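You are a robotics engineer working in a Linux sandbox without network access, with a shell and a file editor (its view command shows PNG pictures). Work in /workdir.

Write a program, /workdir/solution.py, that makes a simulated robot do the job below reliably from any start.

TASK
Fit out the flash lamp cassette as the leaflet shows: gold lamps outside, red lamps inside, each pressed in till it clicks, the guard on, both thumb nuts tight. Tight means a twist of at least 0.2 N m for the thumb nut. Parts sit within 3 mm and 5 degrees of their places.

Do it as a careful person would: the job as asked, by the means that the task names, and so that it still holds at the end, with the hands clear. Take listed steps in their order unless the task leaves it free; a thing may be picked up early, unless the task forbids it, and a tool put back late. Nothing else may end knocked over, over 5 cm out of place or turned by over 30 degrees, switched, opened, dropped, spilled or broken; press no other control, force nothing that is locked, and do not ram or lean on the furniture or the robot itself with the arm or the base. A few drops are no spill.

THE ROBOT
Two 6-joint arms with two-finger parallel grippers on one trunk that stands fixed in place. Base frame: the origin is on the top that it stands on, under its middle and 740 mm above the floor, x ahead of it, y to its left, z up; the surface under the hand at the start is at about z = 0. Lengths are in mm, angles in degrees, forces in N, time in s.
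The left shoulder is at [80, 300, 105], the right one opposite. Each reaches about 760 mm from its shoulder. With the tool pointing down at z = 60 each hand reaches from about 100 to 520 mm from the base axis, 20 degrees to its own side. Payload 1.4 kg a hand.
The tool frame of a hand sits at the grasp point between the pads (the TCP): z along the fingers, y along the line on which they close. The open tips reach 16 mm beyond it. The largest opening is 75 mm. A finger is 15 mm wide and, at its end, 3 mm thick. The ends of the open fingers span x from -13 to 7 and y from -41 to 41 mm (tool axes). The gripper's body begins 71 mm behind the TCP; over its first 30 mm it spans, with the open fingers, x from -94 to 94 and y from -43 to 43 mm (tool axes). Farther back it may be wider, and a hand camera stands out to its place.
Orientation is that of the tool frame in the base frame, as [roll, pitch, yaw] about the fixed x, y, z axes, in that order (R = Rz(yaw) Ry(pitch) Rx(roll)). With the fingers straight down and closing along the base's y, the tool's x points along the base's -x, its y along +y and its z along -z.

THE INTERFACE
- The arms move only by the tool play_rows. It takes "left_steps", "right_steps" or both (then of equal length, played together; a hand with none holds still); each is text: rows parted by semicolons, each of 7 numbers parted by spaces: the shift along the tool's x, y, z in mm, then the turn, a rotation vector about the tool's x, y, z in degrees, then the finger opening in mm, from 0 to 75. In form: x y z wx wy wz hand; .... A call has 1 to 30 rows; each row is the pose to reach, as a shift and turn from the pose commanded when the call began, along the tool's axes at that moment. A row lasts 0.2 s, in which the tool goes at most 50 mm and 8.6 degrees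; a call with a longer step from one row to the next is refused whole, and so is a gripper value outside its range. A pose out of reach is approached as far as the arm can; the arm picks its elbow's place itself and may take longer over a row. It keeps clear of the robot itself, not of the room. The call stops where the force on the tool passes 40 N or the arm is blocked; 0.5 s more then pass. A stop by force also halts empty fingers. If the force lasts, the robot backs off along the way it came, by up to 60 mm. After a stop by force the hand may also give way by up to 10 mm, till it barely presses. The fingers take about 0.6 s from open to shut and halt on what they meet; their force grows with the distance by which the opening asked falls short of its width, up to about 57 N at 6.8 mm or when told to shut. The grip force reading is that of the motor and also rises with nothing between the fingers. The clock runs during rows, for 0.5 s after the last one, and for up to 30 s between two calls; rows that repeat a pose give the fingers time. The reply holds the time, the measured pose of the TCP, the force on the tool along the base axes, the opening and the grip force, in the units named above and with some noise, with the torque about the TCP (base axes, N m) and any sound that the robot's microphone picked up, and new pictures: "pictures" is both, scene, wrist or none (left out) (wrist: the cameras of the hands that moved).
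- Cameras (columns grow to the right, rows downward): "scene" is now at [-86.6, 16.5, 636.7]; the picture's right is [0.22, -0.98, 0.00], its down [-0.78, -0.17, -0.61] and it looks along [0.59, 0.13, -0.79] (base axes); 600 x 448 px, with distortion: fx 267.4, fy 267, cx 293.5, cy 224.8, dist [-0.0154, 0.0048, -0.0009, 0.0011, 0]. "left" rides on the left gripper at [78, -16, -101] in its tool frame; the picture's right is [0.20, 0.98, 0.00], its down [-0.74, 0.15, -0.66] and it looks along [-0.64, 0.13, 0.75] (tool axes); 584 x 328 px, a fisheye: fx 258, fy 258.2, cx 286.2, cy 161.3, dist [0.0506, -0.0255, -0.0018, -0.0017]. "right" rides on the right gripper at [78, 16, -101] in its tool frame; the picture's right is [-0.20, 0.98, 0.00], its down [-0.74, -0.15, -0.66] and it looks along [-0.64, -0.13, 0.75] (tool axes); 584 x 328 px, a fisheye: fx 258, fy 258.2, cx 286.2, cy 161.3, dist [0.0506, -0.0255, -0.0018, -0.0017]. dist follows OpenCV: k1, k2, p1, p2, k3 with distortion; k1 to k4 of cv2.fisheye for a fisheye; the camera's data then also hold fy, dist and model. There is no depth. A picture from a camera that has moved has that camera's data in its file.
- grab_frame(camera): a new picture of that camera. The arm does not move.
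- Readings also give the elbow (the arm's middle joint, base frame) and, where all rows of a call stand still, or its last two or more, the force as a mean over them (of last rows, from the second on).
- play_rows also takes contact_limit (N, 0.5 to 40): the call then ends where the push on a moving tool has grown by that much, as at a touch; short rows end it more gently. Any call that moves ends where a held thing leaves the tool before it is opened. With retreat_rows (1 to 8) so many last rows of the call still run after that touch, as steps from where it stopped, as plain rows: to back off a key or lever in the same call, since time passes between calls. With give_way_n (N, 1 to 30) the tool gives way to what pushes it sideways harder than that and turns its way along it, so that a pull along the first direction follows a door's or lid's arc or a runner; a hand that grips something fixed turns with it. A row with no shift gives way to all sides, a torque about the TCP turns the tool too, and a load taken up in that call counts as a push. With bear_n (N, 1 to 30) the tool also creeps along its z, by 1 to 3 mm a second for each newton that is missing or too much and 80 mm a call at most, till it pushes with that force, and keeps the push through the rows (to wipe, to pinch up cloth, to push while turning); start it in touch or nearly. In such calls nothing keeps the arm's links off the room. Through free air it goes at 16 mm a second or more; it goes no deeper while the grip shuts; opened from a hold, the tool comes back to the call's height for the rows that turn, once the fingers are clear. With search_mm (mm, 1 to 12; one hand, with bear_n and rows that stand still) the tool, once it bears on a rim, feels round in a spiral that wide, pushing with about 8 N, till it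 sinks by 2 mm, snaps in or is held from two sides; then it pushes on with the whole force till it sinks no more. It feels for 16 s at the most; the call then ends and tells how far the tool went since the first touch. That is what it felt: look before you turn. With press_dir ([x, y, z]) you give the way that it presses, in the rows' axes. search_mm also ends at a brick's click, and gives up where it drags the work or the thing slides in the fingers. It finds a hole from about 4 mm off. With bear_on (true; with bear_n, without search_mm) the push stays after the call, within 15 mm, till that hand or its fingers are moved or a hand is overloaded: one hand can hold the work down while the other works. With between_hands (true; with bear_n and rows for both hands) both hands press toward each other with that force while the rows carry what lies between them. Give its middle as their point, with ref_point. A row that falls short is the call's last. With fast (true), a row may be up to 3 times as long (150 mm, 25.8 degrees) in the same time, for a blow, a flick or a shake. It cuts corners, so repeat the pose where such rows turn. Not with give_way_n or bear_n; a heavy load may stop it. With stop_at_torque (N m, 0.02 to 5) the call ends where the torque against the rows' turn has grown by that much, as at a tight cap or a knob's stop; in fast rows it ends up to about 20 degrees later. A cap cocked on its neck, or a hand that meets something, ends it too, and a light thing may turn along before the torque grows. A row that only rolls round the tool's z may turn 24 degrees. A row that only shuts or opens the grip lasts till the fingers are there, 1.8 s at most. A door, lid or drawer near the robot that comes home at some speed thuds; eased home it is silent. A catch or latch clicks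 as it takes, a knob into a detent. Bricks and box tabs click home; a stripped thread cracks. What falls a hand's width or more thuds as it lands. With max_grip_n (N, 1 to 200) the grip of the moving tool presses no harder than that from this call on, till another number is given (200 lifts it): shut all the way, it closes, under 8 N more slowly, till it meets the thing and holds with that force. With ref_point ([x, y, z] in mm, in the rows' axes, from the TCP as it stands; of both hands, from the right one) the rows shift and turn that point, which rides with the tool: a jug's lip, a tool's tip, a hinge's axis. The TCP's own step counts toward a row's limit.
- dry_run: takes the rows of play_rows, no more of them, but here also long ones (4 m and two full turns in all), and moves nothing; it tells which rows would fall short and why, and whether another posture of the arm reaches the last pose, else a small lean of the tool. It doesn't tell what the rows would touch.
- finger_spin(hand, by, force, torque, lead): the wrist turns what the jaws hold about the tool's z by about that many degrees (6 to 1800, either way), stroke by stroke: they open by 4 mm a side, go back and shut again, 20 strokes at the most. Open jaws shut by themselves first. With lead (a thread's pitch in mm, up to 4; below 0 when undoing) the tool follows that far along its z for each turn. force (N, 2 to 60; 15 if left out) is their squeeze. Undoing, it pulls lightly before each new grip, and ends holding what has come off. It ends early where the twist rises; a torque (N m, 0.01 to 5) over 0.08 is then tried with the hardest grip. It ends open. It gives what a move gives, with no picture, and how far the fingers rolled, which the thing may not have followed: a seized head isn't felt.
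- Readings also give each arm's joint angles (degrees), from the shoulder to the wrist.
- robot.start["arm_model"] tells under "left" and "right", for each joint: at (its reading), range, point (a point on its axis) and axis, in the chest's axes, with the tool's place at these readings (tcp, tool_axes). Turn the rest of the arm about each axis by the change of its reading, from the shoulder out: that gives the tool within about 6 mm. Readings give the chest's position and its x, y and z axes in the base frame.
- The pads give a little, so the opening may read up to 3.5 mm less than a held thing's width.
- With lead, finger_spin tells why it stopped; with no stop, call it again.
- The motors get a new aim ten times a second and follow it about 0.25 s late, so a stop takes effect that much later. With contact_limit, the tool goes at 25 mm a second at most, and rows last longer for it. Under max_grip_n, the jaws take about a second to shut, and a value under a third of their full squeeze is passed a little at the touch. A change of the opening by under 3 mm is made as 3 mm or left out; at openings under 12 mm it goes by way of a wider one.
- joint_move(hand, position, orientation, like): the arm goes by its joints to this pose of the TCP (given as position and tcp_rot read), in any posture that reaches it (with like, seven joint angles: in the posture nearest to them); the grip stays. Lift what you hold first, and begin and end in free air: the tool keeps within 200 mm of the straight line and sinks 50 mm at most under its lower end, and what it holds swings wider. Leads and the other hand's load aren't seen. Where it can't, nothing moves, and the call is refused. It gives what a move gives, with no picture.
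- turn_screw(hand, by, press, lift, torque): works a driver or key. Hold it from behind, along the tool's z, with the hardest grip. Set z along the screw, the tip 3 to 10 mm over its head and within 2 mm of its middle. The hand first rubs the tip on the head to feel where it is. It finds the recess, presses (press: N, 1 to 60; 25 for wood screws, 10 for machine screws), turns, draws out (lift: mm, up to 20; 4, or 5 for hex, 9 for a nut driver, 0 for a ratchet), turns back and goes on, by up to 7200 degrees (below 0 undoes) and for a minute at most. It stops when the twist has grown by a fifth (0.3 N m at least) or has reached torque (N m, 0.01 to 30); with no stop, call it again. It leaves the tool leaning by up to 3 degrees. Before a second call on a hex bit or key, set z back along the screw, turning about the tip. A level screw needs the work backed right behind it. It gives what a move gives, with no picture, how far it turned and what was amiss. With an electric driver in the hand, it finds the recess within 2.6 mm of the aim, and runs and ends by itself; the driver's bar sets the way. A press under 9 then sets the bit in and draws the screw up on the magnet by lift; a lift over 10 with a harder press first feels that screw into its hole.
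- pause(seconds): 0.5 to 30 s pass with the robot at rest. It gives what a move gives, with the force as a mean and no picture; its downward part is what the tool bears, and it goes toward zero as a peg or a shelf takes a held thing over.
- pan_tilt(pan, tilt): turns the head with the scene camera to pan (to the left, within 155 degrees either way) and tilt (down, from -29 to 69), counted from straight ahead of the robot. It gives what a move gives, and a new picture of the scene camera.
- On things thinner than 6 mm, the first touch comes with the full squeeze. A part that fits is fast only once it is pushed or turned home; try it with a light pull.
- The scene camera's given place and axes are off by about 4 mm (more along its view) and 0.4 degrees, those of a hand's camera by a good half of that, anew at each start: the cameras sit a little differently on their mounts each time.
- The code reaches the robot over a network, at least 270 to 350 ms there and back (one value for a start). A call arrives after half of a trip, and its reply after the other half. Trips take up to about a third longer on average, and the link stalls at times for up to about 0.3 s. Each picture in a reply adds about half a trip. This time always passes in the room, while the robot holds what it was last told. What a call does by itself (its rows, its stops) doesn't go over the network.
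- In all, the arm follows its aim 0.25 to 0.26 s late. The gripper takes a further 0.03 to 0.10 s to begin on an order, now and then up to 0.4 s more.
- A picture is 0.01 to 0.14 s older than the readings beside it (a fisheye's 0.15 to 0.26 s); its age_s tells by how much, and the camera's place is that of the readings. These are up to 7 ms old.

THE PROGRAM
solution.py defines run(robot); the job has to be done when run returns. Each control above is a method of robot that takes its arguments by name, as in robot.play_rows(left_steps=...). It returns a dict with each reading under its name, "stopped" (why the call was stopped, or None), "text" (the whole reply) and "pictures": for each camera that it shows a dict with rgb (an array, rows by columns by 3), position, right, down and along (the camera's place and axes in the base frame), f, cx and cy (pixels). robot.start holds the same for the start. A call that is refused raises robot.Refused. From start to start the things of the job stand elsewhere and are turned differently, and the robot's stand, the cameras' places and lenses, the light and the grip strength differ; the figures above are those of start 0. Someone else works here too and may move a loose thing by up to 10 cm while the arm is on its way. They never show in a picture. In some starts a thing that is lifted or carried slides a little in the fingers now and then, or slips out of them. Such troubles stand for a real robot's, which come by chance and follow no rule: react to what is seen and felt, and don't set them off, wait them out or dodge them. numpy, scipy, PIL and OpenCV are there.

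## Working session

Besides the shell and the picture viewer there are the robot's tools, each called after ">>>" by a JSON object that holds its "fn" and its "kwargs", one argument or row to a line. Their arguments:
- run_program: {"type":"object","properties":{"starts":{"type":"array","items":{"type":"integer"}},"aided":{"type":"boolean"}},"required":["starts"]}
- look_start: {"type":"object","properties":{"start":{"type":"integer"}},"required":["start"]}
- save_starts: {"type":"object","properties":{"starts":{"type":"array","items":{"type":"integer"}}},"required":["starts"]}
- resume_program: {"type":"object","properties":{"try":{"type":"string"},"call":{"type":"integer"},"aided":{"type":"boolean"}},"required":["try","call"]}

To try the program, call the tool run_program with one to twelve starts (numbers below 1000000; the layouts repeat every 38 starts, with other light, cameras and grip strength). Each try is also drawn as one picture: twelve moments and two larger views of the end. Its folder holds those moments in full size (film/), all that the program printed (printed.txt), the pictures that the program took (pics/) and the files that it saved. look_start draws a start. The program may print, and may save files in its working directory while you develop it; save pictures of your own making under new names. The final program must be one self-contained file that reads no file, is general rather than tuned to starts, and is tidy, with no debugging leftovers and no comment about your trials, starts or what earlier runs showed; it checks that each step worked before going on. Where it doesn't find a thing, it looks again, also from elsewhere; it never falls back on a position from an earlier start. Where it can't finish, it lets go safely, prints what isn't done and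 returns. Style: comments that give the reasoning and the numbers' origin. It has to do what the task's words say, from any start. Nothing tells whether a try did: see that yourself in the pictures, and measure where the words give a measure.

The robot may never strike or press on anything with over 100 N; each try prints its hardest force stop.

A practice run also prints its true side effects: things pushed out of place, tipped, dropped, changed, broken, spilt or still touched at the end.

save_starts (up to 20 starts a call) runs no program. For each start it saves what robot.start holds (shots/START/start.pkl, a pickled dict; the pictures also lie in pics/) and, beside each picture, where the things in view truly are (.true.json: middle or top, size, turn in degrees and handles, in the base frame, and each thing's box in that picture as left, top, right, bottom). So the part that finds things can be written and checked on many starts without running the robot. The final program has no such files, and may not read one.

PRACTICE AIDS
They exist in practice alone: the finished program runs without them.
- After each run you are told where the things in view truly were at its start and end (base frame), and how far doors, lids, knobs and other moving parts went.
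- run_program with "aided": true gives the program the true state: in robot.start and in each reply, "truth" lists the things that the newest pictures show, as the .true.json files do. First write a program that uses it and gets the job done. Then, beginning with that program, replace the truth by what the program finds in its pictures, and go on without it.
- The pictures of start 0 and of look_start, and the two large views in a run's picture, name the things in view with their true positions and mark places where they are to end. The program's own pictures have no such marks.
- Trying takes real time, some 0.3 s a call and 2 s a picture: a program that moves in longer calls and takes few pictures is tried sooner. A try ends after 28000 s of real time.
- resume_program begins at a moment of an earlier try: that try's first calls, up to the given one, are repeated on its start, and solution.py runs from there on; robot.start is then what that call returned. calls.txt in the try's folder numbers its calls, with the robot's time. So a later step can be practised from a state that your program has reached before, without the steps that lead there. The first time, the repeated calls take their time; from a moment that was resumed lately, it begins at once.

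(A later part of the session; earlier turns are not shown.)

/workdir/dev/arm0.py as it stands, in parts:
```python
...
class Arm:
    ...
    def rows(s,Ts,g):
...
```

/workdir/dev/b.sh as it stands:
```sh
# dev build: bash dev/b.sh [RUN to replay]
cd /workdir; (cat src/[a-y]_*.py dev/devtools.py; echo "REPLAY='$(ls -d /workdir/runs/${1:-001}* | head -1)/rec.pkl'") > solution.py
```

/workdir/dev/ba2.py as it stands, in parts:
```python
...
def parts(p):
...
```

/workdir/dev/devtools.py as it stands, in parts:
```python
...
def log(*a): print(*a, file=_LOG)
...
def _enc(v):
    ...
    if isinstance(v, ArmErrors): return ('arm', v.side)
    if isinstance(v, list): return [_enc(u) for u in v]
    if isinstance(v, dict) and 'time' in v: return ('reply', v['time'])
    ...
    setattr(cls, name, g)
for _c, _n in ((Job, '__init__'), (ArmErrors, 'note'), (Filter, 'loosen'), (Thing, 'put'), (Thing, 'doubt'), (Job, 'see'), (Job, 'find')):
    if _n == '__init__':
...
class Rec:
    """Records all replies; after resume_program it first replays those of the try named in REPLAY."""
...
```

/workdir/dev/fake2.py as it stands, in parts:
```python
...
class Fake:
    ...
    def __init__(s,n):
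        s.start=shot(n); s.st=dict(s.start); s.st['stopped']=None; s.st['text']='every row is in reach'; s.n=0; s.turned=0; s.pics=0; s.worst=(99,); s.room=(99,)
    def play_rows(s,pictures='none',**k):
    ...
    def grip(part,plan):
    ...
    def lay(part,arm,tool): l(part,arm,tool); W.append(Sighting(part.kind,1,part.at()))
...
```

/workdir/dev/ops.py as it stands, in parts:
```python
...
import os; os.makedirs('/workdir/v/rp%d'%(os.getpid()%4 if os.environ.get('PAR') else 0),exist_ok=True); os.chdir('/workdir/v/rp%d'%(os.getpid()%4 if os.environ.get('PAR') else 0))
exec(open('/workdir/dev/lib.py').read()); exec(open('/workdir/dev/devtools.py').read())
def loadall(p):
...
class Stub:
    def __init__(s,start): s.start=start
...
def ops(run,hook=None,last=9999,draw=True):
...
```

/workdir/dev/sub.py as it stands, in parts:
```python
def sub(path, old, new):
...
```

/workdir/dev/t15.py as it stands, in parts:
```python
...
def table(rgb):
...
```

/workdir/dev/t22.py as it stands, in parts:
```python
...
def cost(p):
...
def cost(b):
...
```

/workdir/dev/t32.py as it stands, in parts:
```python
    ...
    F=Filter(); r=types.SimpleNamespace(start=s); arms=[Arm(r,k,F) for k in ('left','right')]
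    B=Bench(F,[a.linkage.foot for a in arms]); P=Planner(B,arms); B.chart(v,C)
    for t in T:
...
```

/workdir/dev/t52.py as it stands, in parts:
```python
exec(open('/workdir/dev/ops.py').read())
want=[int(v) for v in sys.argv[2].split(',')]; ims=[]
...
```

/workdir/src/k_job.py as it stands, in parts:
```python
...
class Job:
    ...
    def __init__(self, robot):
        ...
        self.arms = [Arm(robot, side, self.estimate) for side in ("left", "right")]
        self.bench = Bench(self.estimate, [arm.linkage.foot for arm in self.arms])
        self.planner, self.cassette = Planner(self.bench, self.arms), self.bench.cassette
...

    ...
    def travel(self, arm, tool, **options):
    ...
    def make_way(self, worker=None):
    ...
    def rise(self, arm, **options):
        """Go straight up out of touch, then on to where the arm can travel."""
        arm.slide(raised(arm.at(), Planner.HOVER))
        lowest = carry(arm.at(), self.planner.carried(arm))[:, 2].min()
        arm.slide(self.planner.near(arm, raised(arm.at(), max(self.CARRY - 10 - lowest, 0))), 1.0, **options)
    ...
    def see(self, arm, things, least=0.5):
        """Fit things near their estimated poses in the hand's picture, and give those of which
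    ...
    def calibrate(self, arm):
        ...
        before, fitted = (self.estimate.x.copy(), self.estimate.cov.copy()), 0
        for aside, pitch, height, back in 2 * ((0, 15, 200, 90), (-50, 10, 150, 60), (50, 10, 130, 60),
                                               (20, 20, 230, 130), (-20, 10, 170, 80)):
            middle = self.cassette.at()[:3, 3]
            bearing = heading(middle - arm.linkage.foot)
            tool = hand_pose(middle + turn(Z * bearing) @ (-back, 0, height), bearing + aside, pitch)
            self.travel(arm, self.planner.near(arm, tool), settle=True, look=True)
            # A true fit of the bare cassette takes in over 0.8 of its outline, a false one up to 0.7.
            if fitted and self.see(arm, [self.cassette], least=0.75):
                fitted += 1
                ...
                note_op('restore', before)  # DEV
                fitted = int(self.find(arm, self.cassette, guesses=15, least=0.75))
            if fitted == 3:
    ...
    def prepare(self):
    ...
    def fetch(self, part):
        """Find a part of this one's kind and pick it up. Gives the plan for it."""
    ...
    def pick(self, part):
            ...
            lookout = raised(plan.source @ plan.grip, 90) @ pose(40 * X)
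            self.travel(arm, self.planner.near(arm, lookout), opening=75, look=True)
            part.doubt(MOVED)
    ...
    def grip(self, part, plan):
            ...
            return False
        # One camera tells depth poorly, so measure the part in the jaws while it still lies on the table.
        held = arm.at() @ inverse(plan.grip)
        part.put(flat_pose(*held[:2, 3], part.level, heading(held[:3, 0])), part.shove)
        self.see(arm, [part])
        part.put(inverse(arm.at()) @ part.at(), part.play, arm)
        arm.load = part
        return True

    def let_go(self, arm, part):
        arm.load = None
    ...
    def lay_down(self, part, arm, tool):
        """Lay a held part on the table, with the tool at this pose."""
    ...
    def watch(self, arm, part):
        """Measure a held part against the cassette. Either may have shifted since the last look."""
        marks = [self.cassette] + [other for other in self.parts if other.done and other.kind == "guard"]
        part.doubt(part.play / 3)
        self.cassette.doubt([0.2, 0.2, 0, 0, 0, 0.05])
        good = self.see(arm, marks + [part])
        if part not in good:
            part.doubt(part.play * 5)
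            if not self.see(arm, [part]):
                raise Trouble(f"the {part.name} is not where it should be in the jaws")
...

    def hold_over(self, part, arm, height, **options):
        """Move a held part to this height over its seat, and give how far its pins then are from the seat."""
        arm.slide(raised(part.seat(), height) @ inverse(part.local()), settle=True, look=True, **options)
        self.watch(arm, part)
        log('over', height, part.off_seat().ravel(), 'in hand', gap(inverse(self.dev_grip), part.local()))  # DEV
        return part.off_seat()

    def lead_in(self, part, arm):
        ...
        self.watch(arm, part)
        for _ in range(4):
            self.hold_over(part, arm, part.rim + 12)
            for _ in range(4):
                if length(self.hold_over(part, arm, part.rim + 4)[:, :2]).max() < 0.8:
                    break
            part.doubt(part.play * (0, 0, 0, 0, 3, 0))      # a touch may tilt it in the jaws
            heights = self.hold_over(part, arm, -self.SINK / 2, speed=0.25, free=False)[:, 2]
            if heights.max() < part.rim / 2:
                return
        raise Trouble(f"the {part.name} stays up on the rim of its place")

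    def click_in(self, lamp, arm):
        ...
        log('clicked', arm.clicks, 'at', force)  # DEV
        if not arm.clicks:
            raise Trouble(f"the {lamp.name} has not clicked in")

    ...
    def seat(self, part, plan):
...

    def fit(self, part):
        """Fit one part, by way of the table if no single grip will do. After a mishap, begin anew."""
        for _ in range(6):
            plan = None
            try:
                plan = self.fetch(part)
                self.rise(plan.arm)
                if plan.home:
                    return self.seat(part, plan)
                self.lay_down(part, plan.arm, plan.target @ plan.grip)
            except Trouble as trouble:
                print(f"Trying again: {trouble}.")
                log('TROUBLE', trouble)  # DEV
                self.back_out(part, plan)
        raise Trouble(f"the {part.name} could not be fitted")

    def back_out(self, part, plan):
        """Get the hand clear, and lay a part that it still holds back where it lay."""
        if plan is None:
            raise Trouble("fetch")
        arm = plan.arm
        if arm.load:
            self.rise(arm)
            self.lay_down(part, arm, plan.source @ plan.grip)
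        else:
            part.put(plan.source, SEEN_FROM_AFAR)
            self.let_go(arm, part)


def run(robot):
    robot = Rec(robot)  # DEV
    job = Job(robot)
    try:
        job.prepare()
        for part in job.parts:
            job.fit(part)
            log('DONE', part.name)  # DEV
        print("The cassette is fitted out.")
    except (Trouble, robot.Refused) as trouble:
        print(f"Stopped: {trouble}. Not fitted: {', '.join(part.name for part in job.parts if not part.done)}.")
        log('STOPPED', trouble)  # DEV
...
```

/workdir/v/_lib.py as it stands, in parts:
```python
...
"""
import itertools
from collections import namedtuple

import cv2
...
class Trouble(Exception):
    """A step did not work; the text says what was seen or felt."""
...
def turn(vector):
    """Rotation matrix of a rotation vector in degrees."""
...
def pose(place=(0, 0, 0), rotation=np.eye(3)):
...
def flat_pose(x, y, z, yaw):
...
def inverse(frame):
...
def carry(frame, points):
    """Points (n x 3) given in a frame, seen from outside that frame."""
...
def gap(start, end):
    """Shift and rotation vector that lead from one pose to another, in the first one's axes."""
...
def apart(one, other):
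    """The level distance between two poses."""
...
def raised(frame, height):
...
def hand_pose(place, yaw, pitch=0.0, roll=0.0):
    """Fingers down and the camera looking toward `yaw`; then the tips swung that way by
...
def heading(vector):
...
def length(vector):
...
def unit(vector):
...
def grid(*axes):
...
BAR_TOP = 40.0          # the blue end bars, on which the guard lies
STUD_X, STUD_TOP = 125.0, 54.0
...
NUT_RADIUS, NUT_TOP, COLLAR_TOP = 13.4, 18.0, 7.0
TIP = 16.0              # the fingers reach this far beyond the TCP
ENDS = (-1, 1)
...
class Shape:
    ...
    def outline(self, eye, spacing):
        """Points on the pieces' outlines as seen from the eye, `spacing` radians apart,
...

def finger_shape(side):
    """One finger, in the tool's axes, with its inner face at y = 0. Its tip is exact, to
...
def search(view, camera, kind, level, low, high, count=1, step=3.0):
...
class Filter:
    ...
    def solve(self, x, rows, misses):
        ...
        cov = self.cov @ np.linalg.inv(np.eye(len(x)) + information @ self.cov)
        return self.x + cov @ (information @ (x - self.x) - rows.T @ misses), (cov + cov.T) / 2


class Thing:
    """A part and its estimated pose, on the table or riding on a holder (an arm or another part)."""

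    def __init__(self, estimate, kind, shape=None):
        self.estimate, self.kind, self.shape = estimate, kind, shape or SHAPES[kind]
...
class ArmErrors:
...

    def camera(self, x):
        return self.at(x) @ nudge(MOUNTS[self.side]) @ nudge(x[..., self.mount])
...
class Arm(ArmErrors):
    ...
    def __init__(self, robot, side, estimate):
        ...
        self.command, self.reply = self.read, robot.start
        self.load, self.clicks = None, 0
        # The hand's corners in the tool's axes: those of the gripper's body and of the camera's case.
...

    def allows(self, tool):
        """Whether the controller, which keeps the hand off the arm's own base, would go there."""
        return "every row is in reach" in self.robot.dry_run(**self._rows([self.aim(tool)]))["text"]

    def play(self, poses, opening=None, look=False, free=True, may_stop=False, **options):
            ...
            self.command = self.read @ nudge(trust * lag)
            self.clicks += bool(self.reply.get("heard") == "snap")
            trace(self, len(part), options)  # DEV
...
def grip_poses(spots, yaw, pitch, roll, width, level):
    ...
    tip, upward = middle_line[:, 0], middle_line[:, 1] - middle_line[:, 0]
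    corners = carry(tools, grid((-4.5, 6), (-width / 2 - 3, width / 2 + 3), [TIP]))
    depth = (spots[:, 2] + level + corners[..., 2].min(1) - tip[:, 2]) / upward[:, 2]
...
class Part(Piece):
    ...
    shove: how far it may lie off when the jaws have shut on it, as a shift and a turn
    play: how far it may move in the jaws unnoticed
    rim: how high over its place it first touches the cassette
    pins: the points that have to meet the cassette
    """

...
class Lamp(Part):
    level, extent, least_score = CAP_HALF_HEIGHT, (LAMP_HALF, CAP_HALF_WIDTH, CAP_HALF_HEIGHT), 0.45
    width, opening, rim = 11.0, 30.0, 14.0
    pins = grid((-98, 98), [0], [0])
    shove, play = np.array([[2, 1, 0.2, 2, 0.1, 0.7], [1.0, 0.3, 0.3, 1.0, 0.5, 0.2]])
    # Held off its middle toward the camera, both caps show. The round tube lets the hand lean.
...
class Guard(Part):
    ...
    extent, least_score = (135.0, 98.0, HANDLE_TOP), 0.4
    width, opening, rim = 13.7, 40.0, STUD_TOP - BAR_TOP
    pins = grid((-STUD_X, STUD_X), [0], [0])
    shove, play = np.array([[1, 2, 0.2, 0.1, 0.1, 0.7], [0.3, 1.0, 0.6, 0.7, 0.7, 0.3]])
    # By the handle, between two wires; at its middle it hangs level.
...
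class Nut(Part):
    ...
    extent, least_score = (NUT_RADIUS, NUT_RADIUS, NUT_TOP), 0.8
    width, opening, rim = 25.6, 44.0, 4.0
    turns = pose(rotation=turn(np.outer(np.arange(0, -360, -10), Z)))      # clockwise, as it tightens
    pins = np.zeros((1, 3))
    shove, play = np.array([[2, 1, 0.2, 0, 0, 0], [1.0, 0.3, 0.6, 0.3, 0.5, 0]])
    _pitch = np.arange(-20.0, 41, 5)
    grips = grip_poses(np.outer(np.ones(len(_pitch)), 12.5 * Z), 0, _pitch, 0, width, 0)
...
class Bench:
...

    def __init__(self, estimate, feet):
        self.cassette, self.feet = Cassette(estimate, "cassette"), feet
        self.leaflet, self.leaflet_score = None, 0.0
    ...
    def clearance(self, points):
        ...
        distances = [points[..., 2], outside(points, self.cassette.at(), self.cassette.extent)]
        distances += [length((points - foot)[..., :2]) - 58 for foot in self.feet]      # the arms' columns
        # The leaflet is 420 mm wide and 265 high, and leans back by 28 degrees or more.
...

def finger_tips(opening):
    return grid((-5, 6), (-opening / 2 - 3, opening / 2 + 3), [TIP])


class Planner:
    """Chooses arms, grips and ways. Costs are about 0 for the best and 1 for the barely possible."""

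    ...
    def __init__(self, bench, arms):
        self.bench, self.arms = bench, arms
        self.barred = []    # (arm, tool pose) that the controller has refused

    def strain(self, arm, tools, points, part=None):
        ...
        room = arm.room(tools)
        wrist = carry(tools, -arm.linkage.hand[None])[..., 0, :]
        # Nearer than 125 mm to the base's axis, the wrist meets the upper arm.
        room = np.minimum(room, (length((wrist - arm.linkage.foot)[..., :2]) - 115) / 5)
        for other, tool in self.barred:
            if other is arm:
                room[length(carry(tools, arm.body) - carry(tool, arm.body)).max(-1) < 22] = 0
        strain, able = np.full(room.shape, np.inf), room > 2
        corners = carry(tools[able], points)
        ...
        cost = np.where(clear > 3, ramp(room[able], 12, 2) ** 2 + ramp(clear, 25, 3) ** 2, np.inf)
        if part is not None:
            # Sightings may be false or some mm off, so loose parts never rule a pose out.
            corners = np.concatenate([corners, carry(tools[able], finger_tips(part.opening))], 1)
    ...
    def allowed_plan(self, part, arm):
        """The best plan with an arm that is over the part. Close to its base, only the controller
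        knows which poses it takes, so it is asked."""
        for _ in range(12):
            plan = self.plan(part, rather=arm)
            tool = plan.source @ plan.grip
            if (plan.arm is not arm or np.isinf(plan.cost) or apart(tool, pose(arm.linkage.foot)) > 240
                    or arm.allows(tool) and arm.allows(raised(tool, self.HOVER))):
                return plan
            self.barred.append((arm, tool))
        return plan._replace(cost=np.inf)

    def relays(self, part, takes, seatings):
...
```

```bash
cd /workdir && cat dev/sub.py && cat > dev/e1.py <<'E'
import sys; sys.path.insert(0,'/workdir/dev')
from sub import sub
# filter: scalar measurement
sub('e_', '''        return self.x + cov @ (information @ (x - self.x) - rows.T @ misses), (cov + cov.T) / 2
''', '''        return self.x + cov @ (information @ (x - self.x) - rows.T @ misses), (cov + cov.T) / 2

    def learn(self, function, noise):
        """Take in that a function of the state has been found to be zero."""
        values = function(self.x + 0.01 * np.eye(len(self.x) + 1, len(self.x), -1)) / noise
        self.x, self.cov = self.solve(self.x, (values[None, 1:] - values[0]) / 0.01, values[:1])
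''')
sub('b_', '''def finger_shape(side):''', '''def finger_tips(opening):
    """The corners of the fingers' ends, which are 15 mm wide and 3 mm thick, in the tool's axes."""
    return grid((-7.5, 7.5), (-opening / 2 - 3, opening / 2 + 3), [TIP])


def finger_shape(side):''')
sub('b_', 'TIP = 16.0              # the fingers reach this far beyond the TCP', 'TIP = 16.5              # the shut fingers reach this far beyond the TCP')
sub('j_', '''def finger_tips(opening):
    return grid((-5, 6), (-opening / 2 - 3, opening / 2 + 3), [TIP])


''', '')
sub('h_', 'carry(tools, grid((-4.5, 6), (-width / 2 - 3, width / 2 + 3), [TIP]))', 'carry(tools, finger_tips(width))')
sub('f_', '''    def camera(self, x):''', '''    def foot(self):
        """Where the arm's column truly stands."""
        return self.linkage.foot + self.estimate.x[self.stand][:3]

    def tips_height(self, x=None):
        return carry(self.at(x), finger_tips(self.width))[..., 2].min(-1)

    def camera(self, x):''')
sub('i_', '''    def __init__(self, estimate, feet):
        self.cassette, self.feet = Cassette(estimate, "cassette"), feet''', '''    def __init__(self, estimate, arms):
        self.cassette, self.arms = Cassette(estimate, "cassette"), arms''')
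sub('i_', '''        distances += [length((points - foot)[..., :2]) - 58 for foot in self.feet]      # the arms' columns''',
 '''        # The head's pole and the arms' columns, as wide as the controller takes them.
        distances += [length((points - foot)[..., :2]) - 58 for foot in [0, *(arm.foot() for arm in self.arms)]]''')
sub('k_', 'Bench(self.estimate, [arm.linkage.foot for arm in self.arms])', 'Bench(self.estimate, self.arms)')
sub('g_', '''    def allows(self, tool):
        """Whether the controller, which keeps the hand off the arm's own base, would go there."""
        return "every row is in reach" in self.robot.dry_run(**self._rows([self.aim(tool)]))["text"]
''', '''    def first_short(self, poses):
        """The number of the first read pose that the controller would not reach, or None."""
        short = re.search(r"fall short: row (\\d+)", self.robot.dry_run(**self._rows(poses))["text"])
        return short and int(short[1]) - 1
''')
sub('a_', 'import itertools\n', 'import itertools\nimport re\n')
sub('g_', 'self.clicks += bool(self.reply.get("heard") == "snap")', 'self.clicks += "snap" in str(self.reply.get("heard"))')
sub('j_', '''        self.barred = []    # (arm, tool pose) that the controller has refused''', '''        self.shunned = []   # (arm, tool pose, cost) for the poses that have failed or been refused''')
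sub('j_', '''        wrist = carry(tools, -arm.linkage.hand[None])[..., 0, :]
        # Nearer than 125 mm to the base's axis, the wrist meets the upper arm.
        room = np.minimum(room, (length((wrist - arm.linkage.foot)[..., :2]) - 115) / 5)
        for other, tool in self.barred:
            if other is arm:
                room[length(carry(tools, arm.body) - carry(tool, arm.body)).max(-1) < 22] = 0
''', '''        wrist = carry(tools, -arm.linkage.hand[None])[..., 0, :]
        # Nearer than about 155 mm to the column's axis, the wrist meets the upper arm.
        room = np.minimum(room, (length((wrist - arm.foot())[..., :2]) - 135) / 5)
''')
sub('j_', '''        if part is not None:
            # Sightings''', '''        for other, tool, penalty in self.shunned:
            if other is arm:
                cost[length(carry(tools[able], arm.body) - carry(tool, arm.body)).max(-1) < 22] += penalty
        if part is not None:
            # Sightings''')
sub('j_', '''        """The best plan with an arm that is over the part. Close to its base, only the controller
        knows which poses it takes, so it is asked."""
        for _ in range(12):
            plan = self.plan(part, rather=arm)
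            tool = plan.source @ plan.grip
            if (plan.arm is not arm or np.isinf(plan.cost) or apart(tool, pose(arm.linkage.foot)) > 240
                    or arm.allows(tool) and arm.allows(raised(tool, self.HOVER))):
                return plan
            self.barred.append((arm, tool))
        return plan._replace(cost=np.inf)
''', '''        """The best plan, now that an arm is over the part. Only the controller knows how far
        it keeps the arms from the robot's body, so it is asked."""
        for _ in range(25):
            plan = self.plan(part, rather=arm)
            if plan.arm is not arm or np.isinf(plan.cost):
                return plan
            stroke = part.turns[np.linspace(0, plan.sweep / 10, 1 + int(plan.sweep / 20)).astype(int)]
            if self.allows(arm, [plan.source @ plan.grip]) and self.allows(arm, plan.target @ stroke @ plan.grip):
                return plan
        return plan._replace(cost=np.inf)

    def allows(self, arm, tools):
        """Whether the arm would come down to the first pose and go on to the others. If not,
        the pose at fault is shunned."""
        tools = [raised(tools[0], self.HOVER), *tools]
        way = arm.linkage.forward(arm.joint_path(self.route(arm, arm.angles_for(tools[0])))[4:-1:5])
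        row = arm.first_short([*way, *map(arm.aim, tools)])
        if row is not None:
            self.shunned.append((arm, tools[max(row - len(way), 0)], np.inf))
            log('  refused row', row, 'of', len(way), '+', len(tools), tools[0][:3, 3])  # DEV
        return row is None
''')
# parts
sub('h_', '''    play: how far it may move in the jaws unnoticed
''', '''    play: how far it may creep in the jaws from one look to the next
    slip: how far it may slide in the jaws and still be held
''')
sub('h_', '''    shove, play = np.array([[2, 1, 0.2, 2, 0.1, 0.7], [1.0, 0.3, 0.3, 1.0, 0.5, 0.2]])''',
 '''    shove, play, slip = np.array([[2, 1, 0.2, 2, 0.1, 0.7], [1.5, 0.1, 0.15, 0.5, 0.2, 0.1], [4, 0.3, 3, 3, 3, 0.5]])''')
sub('h_', '''    shove, play = np.array([[1, 2, 0.2, 0.1, 0.1, 0.7], [0.3, 1.0, 0.6, 0.7, 0.7, 0.3]])''',
 '''    shove, play, slip = np.array([[1, 2, 0.2, 0.1, 0.1, 0.7], [0.1, 0.7, 0.2, 0.3, 0.3, 0.1], [0.5, 4, 3, 3, 2, 1]])''')
sub('h_', '''    shove, play = np.array([[2, 1, 0.2, 0, 0, 0], [1.0, 0.3, 0.6, 0.3, 0.5, 0]])
    _pitch = np.arange(-20.0, 41, 5)''', '''    shove, play, slip = np.array([[2, 1, 0.2, 0, 0, 0], [0.5, 0.1, 0.15, 0.1, 0.2, 0], [4, 0.5, 3, 1, 4, 0]])
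    _pitch = np.arange(-30.0, 41, 5)''')
# job
sub('k_', '''        arm.slide(raised(arm.at(), Planner.HOVER))
        lowest''', '''        steps = np.linspace(0, Planner.HOVER, 6)
        arm.slide(raised(arm.at(), steps[arm.room(raised(arm.at(), steps)) > 0].max(initial=0)))
        lowest''')
sub('k_', '''2 * ((0, 15, 200, 90), (-50, 10, 150, 60), (50, 10, 130, 60),
                                               (20, 20, 230, 130), (-20, 10, 170, 80)):
            middle = self.cassette.at()[:3, 3]
            bearing = heading(middle - arm.linkage.foot)
            tool = hand_pose(middle + turn(Z * bearing) @ (-back, 0, height), bearing + aside, pitch)
            self.travel(arm, self.planner.near(arm, tool), settle=True, look=True)
            # A true fit of the bare cassette takes in over 0.8 of its outline, a false one up to 0.7.
            if fitted and self.see(arm, [self.cassette], least=0.75):''', '''2 * ((0, 10, 200, 140), (-50, 5, 150, 120), (50, 5, 130, 110),
                                               (20, 15, 230, 180), (-20, 0, 170, 110)):
            middle = self.cassette.at()[:3, 3]
            yaw = heading(middle - arm.linkage.foot) + aside
            tool = hand_pose(middle + turn(Z * yaw) @ (-back, 0, height), yaw, pitch)
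            self.travel(arm, self.planner.near(arm, tool), settle=True, look=True, may_stop=True)
            # A true fit of the bare cassette mostly takes in over 0.8 of its outline. A false one
            # may reach 0.7, but the next view does not bear it out.
            if fitted and self.see(arm, [self.cassette], least=0.6):''')
sub('k_', 'guesses=15, least=0.75))', 'guesses=15, least=0.7))')
sub('k_', 'self.planner.near(arm, lookout), opening=75, look=True)', 'self.planner.near(arm, lookout), opening=75, look=True, may_stop=True)')
sub('k_', '''        # One camera tells depth poorly, so measure the part in the jaws while it still lies on the table.
        held = arm.at() @ inverse(plan.grip)
        part.put(flat_pose(*held[:2, 3], part.level, heading(held[:3, 0])), part.shove)
        self.see(arm, [part])
        part.put(inverse(arm.at()) @ part.at(), part.play, arm)
        arm.load = part
''', '''        # One camera tells depth poorly. So the part is measured in the jaws while it still lies
        # on the table, on which the fingers rest too, unless they are found well above it.
        log('  tips at %.1f' % arm.tips_height())  # DEV
        if arm.tips_height() < 3.5:
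            self.estimate.learn(arm.tips_height, 0.3)
        held = arm.at() @ inverse(plan.grip)
        part.put(flat_pose(*held[:2, 3], part.level, heading(held[:3, 0])), part.shove)
        self.see(arm, [part], least=0.4)
        part.put(inverse(arm.at()) @ part.at(), part.play, arm, pivot=plan.grip[:3, 3] * (1, 1, 0))
        arm.load, arm.taken_at = part, arm.at()
''')
sub('g_', 'self.load, self.clicks = None, 0', 'self.load, self.taken_at, self.clicks = None, None, 0')
sub('k_', '''        part.doubt(part.play / 3)
        self.cassette.doubt([0.2, 0.2, 0, 0, 0, 0.05])
        good = self.see(arm, marks + [part])
        if part not in good:
            part.doubt(part.play * 5)
            if not self.see(arm, [part]):''', '''        part.doubt(part.play)
        self.cassette.doubt([0.2, 0.2, 0, 0, 0, 0.05])
        good = self.see(arm, marks + [part], least=0.45)
        if part not in good:
            part.doubt(part.slip)
            if not self.see(arm, [part], least=0.4):''')
sub('k_', '''    def hold_over(self, part, arm, height, **options):
        """Move a held part to this height over its seat, and give how far its pins then are from the seat."""
        arm.slide(raised(part.seat(), height) @ inverse(part.local()), settle=True, look=True, **options)
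        self.watch(arm, part)
        log('over', height, part.off_seat().ravel(), 'in hand', gap(inverse(self.dev_grip), part.local()))  # DEV
        return part.off_seat()
''', '''    def hold_over(self, part, arm, offset, **options):
        """Move a held part to an offset from its seat, and give how far its pins then are from their aims."""
        aim = pose(offset) @ part.seat()
        arm.slide(aim @ inverse(part.local()), settle=True, look=True, **options)
        self.watch(arm, part)
        log('over', offset, part.off_seat().ravel(), 'in hand', gap(inverse(self.dev_grip), part.local()))  # DEV
        return carry(part.at(), part.pins) - carry(pose(offset) @ part.seat(), part.pins)
''')
sub('k_', '''        for _ in range(4):
            self.hold_over(part, arm, part.rim + 12)
            for _ in range(4):
                if length(self.hold_over(part, arm, part.rim + 4)[:, :2]).max() < 0.8:
                    break
            part.doubt(part.play * (0, 0, 0, 0, 3, 0))      # a touch may tilt it in the jaws
            heights = self.hold_over(part, arm, -self.SINK / 2, speed=0.25, free=False)[:, 2]
            if heights.max() < part.rim / 2:
                return
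''', '''        # What error is left lies along the line of sight, so further tries are aimed off along it.
        for nearer in (0, 2, -2, 4):
            aside = nearer * unit(arm.at()[:3, 0] * (1, 1, 0))
            self.hold_over(part, arm, aside + (part.rim + 12) * Z)
            for _ in range(4):
                if length(self.hold_over(part, arm, aside + (part.rim + 4) * Z)[:, :2]).max() < 0.8:
                    break
            part.doubt(part.slip * (0, 0, 0, 0.5, 0.5, 0))      # a touch may tilt it in the jaws
            self.hold_over(part, arm, aside - self.SINK / 2 * Z, speed=0.25, free=False)
            if part.off_seat()[:, 2].max() < part.entered:
                return
''')
sub('h_', '''    rim: how high over its place it first touches the cassette
''', '''    rim: how high over its place it first touches the cassette
    entered: a height over its place that it gets below only by the right way in
''')
sub('h_', 'width, opening, rim = 11.0, 30.0, 14.0', 'width, opening, rim, entered = 11.0, 30.0, 14.0, 5.5    # 2 on the clips, 8 on the wall behind them')
sub('h_', 'width, opening, rim = 13.7, 40.0, STUD_TOP - BAR_TOP', 'width, opening, rim, entered = 13.7, 40.0, STUD_TOP - BAR_TOP, 4.0')
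sub('h_', 'width, opening, rim = 25.6, 44.0, 4.0', 'width, opening, rim, entered = 25.6, 44.0, 4.0, 2.0')
sub('k_', '''        if not arm.clicks:
            raise Trouble(f"the {lamp.name} has not clicked in")''', '''        if not arm.clicks and not self.held_fast(arm):
            raise Trouble(f"the {lamp.name} has not clicked in")''')
sub('k_', '''    def let_go(self, arm, part):''', '''    def held_fast(self, arm):
        """Whether the part in the jaws withstands a light pull: 3 to 4 N, too little to tip the cassette."""
        touch, height = arm.read, arm.read[2, 3]
        arm.slide(raised(arm.at(), 10), free=False)
        if arm.read[2, 3] - height > 4:
            return False
        arm.play([touch] * 3, free=False)
        return True

    def let_go(self, arm, part):''')
s=open('/workdir/src/k_job.py').read(); i=s.index('    def fit(self, part):')
open('/workdir/src/k_job.py','w').write(s[:i]+'''    def fit(self, part):
        """Fit one part, by way of the table if no single grip will do. After a mishap, begin anew."""
        for _ in range(8):
            plan = None
            try:
                self.back_out(part)
                plan = self.fetch(part)
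                self.rise(plan.arm)
                if plan.home:
                    return self.seat(part, plan)
                self.lay_down(part, plan.arm, plan.target @ plan.grip)
            except (Trouble, self.robot.Refused) as trouble:
                print(f"Trying again: {trouble}.")
                log('TROUBLE', trouble)  # DEV
                if plan:
                    self.planner.shunned.append((plan.arm, plan.source @ plan.grip, 0.5))
        raise Trouble(f"the {part.name} could not be fitted")

    def back_out(self, part):
        """Get the hands clear. If one of them still holds the part, it lays it back where it lay."""
        for arm in self.arms:
            if arm.load and not self.held_fast(arm):
                self.rise(arm)
                self.lay_down(part, arm, arm.taken_at)
            elif arm.load or arm.tips_height() < self.CARRY - 20:
                self.let_go(arm, part)


def run(robot):
    robot = Rec(robot)  # DEV
    job = Job(robot)
    part = job.parts[0]
    try:
        job.prepare()
        for part in job.parts:
            job.fit(part)
            log('DONE', part.name)  # DEV
        print("The cassette is fitted out.")
    except (Trouble, robot.Refused) as trouble:
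        print(f"Stopped: {trouble}. Not fitted: {', '.join(part.name for part in job.parts if not part.done)}.")
        log('STOPPED', trouble)  # DEV
    try:
        job.back_out(part)
        job.make_way()
    except (Trouble, robot.Refused) as trouble:
        print(f"The hands could not be drawn back: {trouble}.")
''')
E
python3 dev/e1.py; sed -i 's/B=Bench(F,\[a.linkage.foot for a in arms\])/B=Bench(F,arms)/' dev/t32.py; sed -i "s/s.st\['text'\]='every row is in reach'/s.st['text']=''/" dev/fake2.py; sed -i "s/(Filter, 'loosen'), /(Filter, 'loosen'), (Filter, 'learn'), /; s/    if isinstance(v, list): return/    if callable(v) and hasattr(v, '__self__'): return ('tips', v.__self__.side)\n    if isinstance(v, list): return/" dev/devtools.py; cat dev/ops.py; timeout 500 python3 dev/fake2.py 0 5 16 2>&1 | tail -20
```

```text
def sub(path, old, new):
    path='/workdir/src/'+path if '/' not in path else path
    import glob; path=glob.glob(path+'*')[0] if not path.endswith('.py') else path
    s=open(path).read(); assert s.count(old)==1,(path,old,s.count(old)); open(path,'w').write(s.replace(old,new))
# vision-only replay of a try's filter operations with the present src. ops(run, hook, last)
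import os; os.makedirs('/workdir/v/rp%d'%(os.getpid()%4 if os.environ.get('PAR') else 0),exist_ok=True); os.chdir('/workdir/v/rp%d'%(os.getpid()%4 if os.environ.get('PAR') else 0))
exec(open('/workdir/dev/lib.py').read()); exec(open('/workdir/dev/devtools.py').read())
def loadall(p):
    f=open(p,'rb'); out=[]
    while True:
        try: out.append(pickle.load(f))
        except EOFError: return out
class Stub:
    def __init__(s,start): s.start=start
    def grab_frame(s,camera): return s.grabs.pop(0)
_keep=keep
def ops(run,hook=None,last=9999,draw=True):
    global keep
    d=glob.glob(f'/workdir/runs/{run}*')[0]; R=loadall(d+'/rec.pkl'); rep={r[1]['time']:r[1] for r in R[::-1] if r[0] in('start','play_rows')}
    rob=Stub(R[0][1]); rob.grabs=[r[1] for r in R if r[0]=='grab_frame']; job=Job(rob); _N[0]=0; log('=====',run)
    things={t.block.start:t for t in [job.cassette,*job.parts,*job.arms[0].fingers,*job.arms[1].fingers]}; arms={a.side:a for a in job.arms}
    def keep(job,arm,view,things,tag=''):
        if hook: hook(job,arm,view,things,_N[0])
        if draw: _keep(job,arm,view,things,tag)
        else: _N[0]+=1
    def dec(v):
        if isinstance(v,list): return [dec(u) for u in v]
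        if isinstance(v,tuple) and isinstance(v[0],str): return {'thing':things,'arm':arms,'reply':rep}[v[0]][v[1]]
        return v
    for name,a,k in loadall(d+'/ops.pkl'):
        if _N[0]>last: break
        a=[dec(v) for v in a]
        if name=='restore':
            if getattr(job,'_key',None) is None or not np.array_equal(job._key,a[0][1]): job._key,job._before=a[0][1],(job.estimate.x.copy(),job.estimate.cov.copy())
            job.estimate.x,job.estimate.cov=(p.copy() for p in job._before); continue
        cls,m=name.split('.')
        if os.environ.get('OLD'):
            if m=='loosen' and np.array_equal(a[2],[1.2,1.2,1.2,.5,.5,.5]): continue
            if m=='doubt' and a[0].holder: a[1]=a[0].play/3 if np.allclose(a[1][0],1/3) else a[0].play*(0,0,0,0,3,0) if a[1][0]==0 else a[0].play*0
        if cls=='Job': a[0]=job
        if cls=='Filter': a[0]=job.estimate
        if m=='note': a[0].reply=a[1]
        if m=='put' and isinstance(a[-1],ArmErrors): a[1]=inverse(a[-1].at())@a[0].at(); a[2]=a[0].play/3; a=a[:4]; k=dict(pivot=inverse(a[1])[:3,3])
        if m=='put' and len(a)==3 and a[0].kind=='cassette' and job.bench.leaflet is None: job.bench.leaflet=pose()
        getattr(a[0],m)(*a[1:],**k)
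    return job
def overlay(view,things,x=None,sc=3):
    im=cv2.resize((255*(view.rgb[:,:,::-1]/255)**.75).astype(np.uint8),None,fx=sc,fy=sc,interpolation=cv2.INTER_CUBIC)
    for t in things:
        xx=t.estimate.x if x is None else x; fr=inverse(view.camera(xx))@t.at(xx); eye=inverse(fr)[:3,3]
        for s in view.pixels(carry(fr,t.shape.outline(eye,2/258)[0])): cv2.circle(im,tuple((((s+.5)*sc-.5)*16).round().astype(int)),12,(0,255,0),-1,cv2.LINE_AA,4)
    return im
0 ok calls 214 time 674 pics 90 clear (-3, 297) room (4, 483.70000000000005) cpu 4
5 ok calls 205 time 650 pics 90 clear (-13, 262) room (3, 3.1) cpu 2
16 ok calls 197 time 626 pics 87 clear (-3, 261) room (2, 454.2000000000001) cpu 2
```

```bash
cd /workdir && python3 - <<'E'
import sys; sys.path.insert(0,'/workdir/dev')
from sub import sub
sub('/workdir/dev/ops.py', "        if isinstance(v,tuple) and isinstance(v[0],str): return", "        if isinstance(v,tuple) and v[0]=='tips': return arms[v[1]].tips_height\n        if isinstance(v,tuple) and isinstance(v[0],str): return")
sub('/workdir/dev/ops.py', "a[2]=a[0].play/3; a=a[:4]; k=dict(pivot=inverse(a[1])[:3,3])", "a[2]=a[0].play")
E
bash dev/b.sh && python3 -c "import ast;ast.parse(open('solution.py').read())"
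```

```text
ls: cannot access '/workdir/runs/001*': No such file or directory
```

>>> {"fn": "run_program", "kwargs": {
  "starts": [0,1,3,4,5,6],
  "aided": true
}}

```text
start 0: the program ran to its end; ended at 891 s after 295 calls; force stops 0; side effects: none; picture: runs/022_start0/film.png
truly, at the start (base frame, mm): lamp cassette middle [381.0, 232.0, 27.0], turned -83.0 degrees; lamp guard middle [195.0, 559.0, 10.0], turned 97.0 degrees; quartz lamp middle [164.0, -115.0, 9.0], turned -73.0 degrees; quartz lamp middle [306.0, -58.0, 9.0], turned -70.0 degrees; quartz lamp middle [397.0, -138.0, 9.0], turned -95.0 degrees; quartz lamp middle [661.0, -139.0, 9.0], turned -156.0 degrees; quartz lamp middle [460.0, -100.0, 9.0], turned -84.0 degrees; thumb nut middle [161.0, 306.0, 9.0], turned 121.0 degrees; thumb nut middle [553.0, 338.0, 9.0], turned -149.0 degrees; terminal block middle [666.0, -358.0, 12.0], turned 98.0 degrees; leaflet middle [697.0, 173.0, 133.0], turned -92.0 degrees; terminal block middle [718.0, -350.0, 12.0], turned 91.0 degrees; parts bin middle [719.0, -360.0, 38.0], turned -86.0 degrees; terminal block middle [770.0, -366.0, 12.0], turned 97.0 degrees
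truly, at the end (base frame, mm): lamp cassette middle [381.0, 232.0, 27.0], turned -83.0 degrees; lamp guard middle [382.0, 231.0, 50.0], turned 97.0 degrees; quartz lamp middle [457.0, 242.0, 24.0], turned -83.0 degrees; quartz lamp middle [381.0, 232.0, 24.0], turned -83.0 degrees; quartz lamp middle [419.0, 237.0, 24.0], turned -83.0 degrees; quartz lamp middle [344.0, 228.0, 24.0], turned -83.0 degrees; quartz lamp middle [306.0, 223.0, 24.0], turned -83.0 degrees; thumb nut middle [366.0, 356.0, 53.0], turned -177.0 degrees; thumb nut middle [397.0, 108.0, 53.0], turned 163.0 degrees
Trying again: the guard has slipped out of the fingers.
The cassette is fitted out.

start 1: the program ran to its end; ended at 726 s after 232 calls; force stops 0; side effects: none; picture: runs/022_start1/film.png
truly, at the start (base frame, mm): lamp cassette middle [401.0, 215.0, 27.0], turned -93.0 degrees; lamp guard middle [426.0, 592.0, 10.0], turned 164.0 degrees; quartz lamp middle [298.0, -230.0, 9.0], turned -110.0 degrees; quartz lamp middle [176.0, 46.0, 9.0], turned 94.0 degrees; quartz lamp middle [380.0, -115.0, 9.0], turned -89.0 degrees; quartz lamp middle [557.0, 163.0, 9.0], turned 91.0 degrees; quartz lamp middle [472.0, -88.0, 9.0], turned -121.0 degrees; thumb nut middle [310.0, 398.0, 9.0], turned 104.0 degrees; thumb nut middle [228.0, 288.0, 9.0], turned 106.0 degrees; terminal block middle [666.0, -358.0, 12.0], turned 98.0 degrees; terminal block middle [718.0, -350.0, 12.0], turned 91.0 degrees; leaflet middle [704.0, 120.0, 133.0], turned -96.0 degrees; parts bin middle [719.0, -360.0, 38.0], turned -86.0 degrees; terminal block middle [770.0, -366.0, 12.0], turned 97.0 degrees
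truly, at the end (base frame, mm): lamp cassette middle [401.0, 215.0, 27.0], turned -93.0 degrees; lamp guard middle [401.0, 214.0, 50.0], turned 87.0 degrees; quartz lamp middle [476.0, 211.0, 24.0], turned -93.0 degrees; quartz lamp middle [401.0, 215.0, 24.0], turned 87.0 degrees; quartz lamp middle [438.0, 213.0, 24.0], turned -93.0 degrees; quartz lamp middle [363.0, 217.0, 24.0], turned 87.0 degrees; quartz lamp middle [325.0, 219.0, 24.0], turned -93.0 degrees; thumb nut middle [408.0, 340.0, 53.0], turned 175.0 degrees; thumb nut middle [393.0, 90.0, 53.0], turned 119.0 degrees
The cassette is fitted out.

start 3: the program ran to its end; ended at 948 s after 310 calls; force stops 0; side effects: none; picture: runs/022_start3/film.png
truly, at the start (base frame, mm): lamp cassette middle [449.0, -13.0, 27.0], turned -86.0 degrees; lamp guard middle [424.0, 327.0, 10.0], turned 120.0 degrees; quartz lamp middle [240.0, -310.0, 9.0], turned 126.0 degrees; quartz lamp middle [160.0, -82.0, 9.0], turned 106.0 degrees; quartz lamp middle [369.0, -334.0, 9.0], turned -79.0 degrees; quartz lamp middle [547.0, -390.0, 9.0], turned 105.0 degrees; quartz lamp middle [467.0, -329.0, 9.0], turned -94.0 degrees; thumb nut middle [128.0, 234.0, 9.0], turned 38.0 degrees; thumb nut middle [203.0, 100.0, 9.0], turned -35.0 degrees; leaflet middle [716.0, -66.0, 133.0], turned -93.0 degrees; terminal block middle [666.0, 559.0, 12.0], turned 95.0 degrees; terminal block middle [666.0, -558.0, 12.0], turned 98.0 degrees; terminal block middle [718.0, -550.0, 12.0], turned 91.0 degrees; terminal block middle [719.0, 565.0, 12.0], turned 92.0 degrees; parts bin middle [719.0, 560.0, 38.0], turned -86.0 degrees; parts bin middle [719.0, -560.0, 38.0], turned -86.0 degrees
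truly, at the end (base frame, mm): lamp cassette middle [449.0, -13.0, 27.0], turned -86.0 degrees; lamp guard middle [449.0, -13.0, 50.0], turned 94.0 degrees; quartz lamp middle [525.0, -8.0, 24.0], turned -86.0 degrees; quartz lamp middle [449.0, -13.0, 24.0], turned 94.0 degrees; quartz lamp middle [487.0, -11.0, 24.0], turned 94.0 degrees; quartz lamp middle [411.0, -16.0, 24.0], turned -86.0 degrees; quartz lamp middle [373.0, -19.0, 24.0], turned -86.0 degrees; thumb nut middle [441.0, 111.0, 53.0], turned 106.0 degrees; thumb nut middle [458.0, -138.0, 53.0], turned 98.0 degrees; terminal block middle [666.0, -558.0, 12.0], turned 98.0 degrees; terminal block middle [666.0, 559.0, 12.0], turned 95.0 degrees
Trying again: the gold lamp stays up on the rim of its place.
The cassette is fitted out.

start 4: the program ran to its end; ended at 718 s after 226 calls; force stops 0; side effects: none; picture: runs/022_start4/film.png
truly, at the start (base frame, mm): lamp cassette middle [396.0, 142.0, 27.0], turned -85.0 degrees; lamp guard middle [416.0, 481.0, 10.0], turned 94.0 degrees; quartz lamp middle [137.0, -134.0, 9.0], turned -77.0 degrees; quartz lamp middle [198.0, 33.0, 9.0], turned -93.0 degrees; quartz lamp middle [572.0, -252.0, 9.0], turned 74.0 degrees; quartz lamp middle [497.0, -161.0, 9.0], turned 95.0 degrees; quartz lamp middle [396.0, -146.0, 9.0], turned 79.0 degrees; thumb nut middle [248.0, 205.0, 9.0], turned -90.0 degrees; thumb nut middle [225.0, 427.0, 9.0], turned 60.0 degrees; leaflet middle [693.0, 182.0, 133.0], turned -89.0 degrees; parts bin middle [719.0, -460.0, 38.0], turned -86.0 degrees
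truly, at the end (base frame, mm): lamp cassette middle [396.0, 142.0, 27.0], turned -85.0 degrees; lamp guard middle [396.0, 141.0, 50.0], turned 95.0 degrees; quartz lamp middle [472.0, 148.0, 24.0], turned -85.0 degrees; quartz lamp middle [396.0, 142.0, 24.0], turned -85.0 degrees; quartz lamp middle [358.0, 139.0, 24.0], turned 95.0 degrees; quartz lamp middle [434.0, 145.0, 24.0], turned 95.0 degrees; quartz lamp middle [320.0, 136.0, 24.0], turned 95.0 degrees; thumb nut middle [386.0, 267.0, 53.0], turned -1.0 degrees; thumb nut middle [406.0, 17.0, 53.0], turned 103.0 degrees
The cassette is fitted out.

start 5: the program ran to its end; ended at 870 s after 273 calls; force stops 0; side effects: none; picture: runs/022_start5/film.png
truly, at the start (base frame, mm): lamp cassette middle [347.0, 85.0, 27.0], turned 1.0 degrees; lamp guard middle [377.0, 436.0, 10.0], turned -92.0 degrees; quartz lamp middle [338.0, -171.0, 9.0], turned -82.0 degrees; quartz lamp middle [146.0, -158.0, 9.0], turned 166.0 degrees; quartz lamp middle [166.0, 55.0, 9.0], turned -96.0 degrees; quartz lamp middle [600.0, -233.0, 9.0], turned 113.0 degrees; quartz lamp middle [431.0, -228.0, 9.0], turned -85.0 degrees; thumb nut middle [165.0, 246.0, 9.0], turned 48.0 degrees; thumb nut middle [433.0, 253.0, 9.0], turned -35.0 degrees; leaflet middle [638.0, 270.0, 133.0], turned -84.0 degrees; terminal block middle [616.0, -408.0, 12.0], turned 98.0 degrees; terminal block middle [668.0, -400.0, 12.0], turned 91.0 degrees; parts bin middle [669.0, -410.0, 38.0], turned -86.0 degrees; terminal block middle [720.0, -416.0, 12.0], turned 97.0 degrees
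truly, at the end (base frame, mm): lamp cassette middle [347.0, 85.0, 27.0], turned 1.0 degrees; lamp guard middle [347.0, 85.0, 50.0], turned -179.0 degrees; quartz lamp middle [349.0, 9.0, 24.0], turned -179.0 degrees; quartz lamp middle [347.0, 85.0, 24.0], turned 1.0 degrees; quartz lamp middle [348.0, 47.0, 24.0], turned 1.0 degrees; quartz lamp middle [347.0, 123.0, 24.0], turned -179.0 degrees; quartz lamp middle [346.0, 161.0, 24.0], turned 1.0 degrees; thumb nut middle [472.0, 87.0, 53.0], turned 149.0 degrees; thumb nut middle [222.0, 83.0, 53.0], turned 11.0 degrees; terminal block middle [616.0, 709.0, 12.0], turned 95.0 degrees; terminal block middle [616.0, -408.0, 12.0], turned 98.0 degrees
The cassette is fitted out.

start 6: the program ran to its end; ended at 907 s after 294 calls; force stops 0; side effects: none; picture: runs/022_start6/film.png
truly, at the start (base frame, mm): lamp cassette middle [409.0, 8.0, 27.0], turned 175.0 degrees; lamp guard middle [327.0, 367.0, 10.0], turned 78.0 degrees; quartz lamp middle [140.0, -76.0, 9.0], turned -72.0 degrees; quartz lamp middle [217.0, -404.0, 9.0], turned 69.0 degrees; quartz lamp middle [328.0, -272.0, 9.0], turned -78.0 degrees; quartz lamp middle [571.0, -320.0, 9.0], turned -49.0 degrees; quartz lamp middle [468.0, -307.0, 9.0], turned -91.0 degrees; thumb nut middle [327.0, 165.0, 9.0], turned 67.0 degrees; thumb nut middle [168.0, 84.0, 9.0], turned 19.0 degrees; terminal block middle [666.0, 559.0, 12.0], turned 95.0 degrees; leaflet middle [685.0, 27.0, 133.0], turned -94.0 degrees; terminal block middle [666.0, -558.0, 12.0], turned 98.0 degrees; terminal block middle [718.0, -550.0, 12.0], turned 91.0 degrees; terminal block middle [719.0, 565.0, 12.0], turned 92.0 degrees; parts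 bin middle [719.0, 560.0, 38.0], turned -86.0 degrees; parts bin middle [719.0, -560.0, 38.0], turned -86.0 degrees
truly, at the end (base frame, mm): lamp cassette middle [408.0, 9.0, 27.0], turned 175.0 degrees; lamp guard middle [409.0, 9.0, 50.0], turned -6.0 degrees; quartz lamp middle [416.0, 84.0, 24.0], turned -6.0 degrees; quartz lamp middle [405.0, -29.0, 24.0], turned 175.0 degrees; quartz lamp middle [408.0, 9.0, 24.0], turned 175.0 degrees; quartz lamp middle [412.0, 46.0, 24.0], turned -5.0 degrees; quartz lamp middle [401.0, -67.0, 24.0], turned 175.0 degrees; thumb nut middle [533.0, -3.0, 53.0], turned 87.0 degrees; thumb nut middle [284.0, 20.0, 53.0], turned 15.0 degrees; terminal block middle [666.0, 559.0, 12.0], turned 95.0 degrees; terminal block middle [666.0, -558.0, 12.0], turned 98.0 degrees
Trying again: the red lamp has slipped out of the fingers.
The cassette is fitted out.
```

```bash
cd /workdir && cp solution.py v/sol_022.py && cat > dev/sm.py <<'E'
# summary of tries: python3 dev/sm.py 022
import glob,re,sys,numpy as np
for d in sorted(glob.glob('/workdir/runs/%s*'%sys.argv[1]),key=lambda d:(d.split('_')[0],int(d.split('start')[-1]))):
    L=open(d+'/log.txt').read().split('\n'); out=[]; tips=[]; sh=[]
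    for i,l in enumerate(L):
        if l.startswith('PLAN'): w=l.split(); out.append('\n   %s%s%s'%(w[1][:2],w[2][0].upper(),'>' if w[3]=='RELAY' else '') if 0 else '%s%s%s(%s)'%(w[1][:2],w[2][0].upper(),'>' if w[3]=='RELAY' else '',w[5]))
        elif l.startswith('  tips'): tips.append(float(l.split()[-1]))
        elif l.startswith('over') and re.match(r'over \[ *\S+ +\S+ +-',l):
            v=[float(a) for a in re.findall(r'\[([^\]]*)\]',l)[1].split()]; out.append('z'+'/'.join('%.0f'%a for a in v[2::3]))
        elif l.startswith('clicked'): w=l.split(); out.append('c%s@%s'%(w[1],w[3]))
        elif l.startswith('  refused'): out.append('x')
        elif l.startswith('TROUBLE'): out.append('!!['+l[8:]+']@%d'%i)
        elif l.startswith('STOPPED'): out.append(l)
        elif l.startswith('DONE'):
            if 'nut' in l: out.append('t'+[m for m in L[:i] if m.startswith('probe')][-1].split()[-1])
            out.append('|')
    print(d.split('/')[-1],'tips %.1f..%.1f'%(min(tips or [0]),max(tips or [0])),' '.join(out))
E
python3 dev/sm.py 022
```

```text
022_start0 tips -1.2..1.0 reL(0.0) z2/3 c1@21 | reL(0.1) z5/-2 c1@18 | reR(0.6) z2/10 z2/7 z8/15 z2/5 c1@18 | goL(0.1) z2/4 c1@9 | goL(0.2) z4/-1 c1@9 | guL(0.0) !![the guard has slipped out of the fingers]@276 guL(0.1) z-0/0 | x x x nuL(0.5) z-1 t0.38 | x x nuL>(2.3) nuL(0.0) z-0 t0.39 |
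022_start1 tips -1.2..0.9 reL(0.0) z2/2 c1@12 | reL(0.0) z3/3 c1@18 | reL(0.1) z3/4 c1@15 | goL(0.4) z3/4 c1@15 | goR(0.4) z2/1 c1@18 | guL(2.0) z-0/0 | nuL(0.0) z1 t0.31 | nuL(0.0) z-0 t0.36 |
022_start3 tips -0.7..1.3 reR(0.0) z4/5 c1@12 | reR(0.1) z4/5 c1@15 | reR(0.0) z2/6 z5/3 c1@24 | goR(0.6) z5/6 z5/7 z4/13 z4/7 !![the gold lamp stays up on the rim of its place]@230 goR(0.8) z4/4 c1@12 | goR(0.0) z3/3 c1@12 | guL(2.3) z0/-0 | nuR(0.1) z-1 t0.32 | x x x x x x nuL>(3.0) x x nuL>(1.9) nuL(0.1) z-1 t0.30 |
022_start4 tips -1.0..1.3 reL(0.0) z4/2 c1@12 | reR(0.6) z2/5 c1@15 | reR(0.1) z3/3 c1@15 | goL(0.6) z2/2 c1@21 | goR(0.0) z6/-4 c1@15 | guL(0.0) z-1/0 | nuL(0.6) z-1 t0.40 | nuL(0.0) z-0 t0.32 |
022_start5 tips -0.9..2.6 x x x x x x x x x x x reR(0.9) reR(0.4) z4/2 c1@9 | reL(0.0) z1/7 z2/5 c1@15 | reR(0.5) z4/2 c1@9 | goR(0.0) z1/6 z2/6 z4/9 z4/4 c1@9 | goR(0.2) z2/2 c1@21 | guL(0.0) z-0/0 | nuL(0.0) z-0 t0.32 | x nuL>(2.6) nuL(0.6) z-0 t0.33 |
022_start6 tips -0.7..0.3 reR(0.0) z5/1 c1@12 | reR(0.0) !![the red lamp has slipped out of the fingers]@76 reR(0.1) z4/-2 c1@18 | reR(0.1) z5/6 z4/3 c1@21 | goL(0.2) z3/-0 c1@21 | goR(0.0) z2/4 c1@12 | guL(0.0) z0/0 | nuL(3.7) z-0 t0.31 | nuL(0.0) z1 t0.40 |
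```

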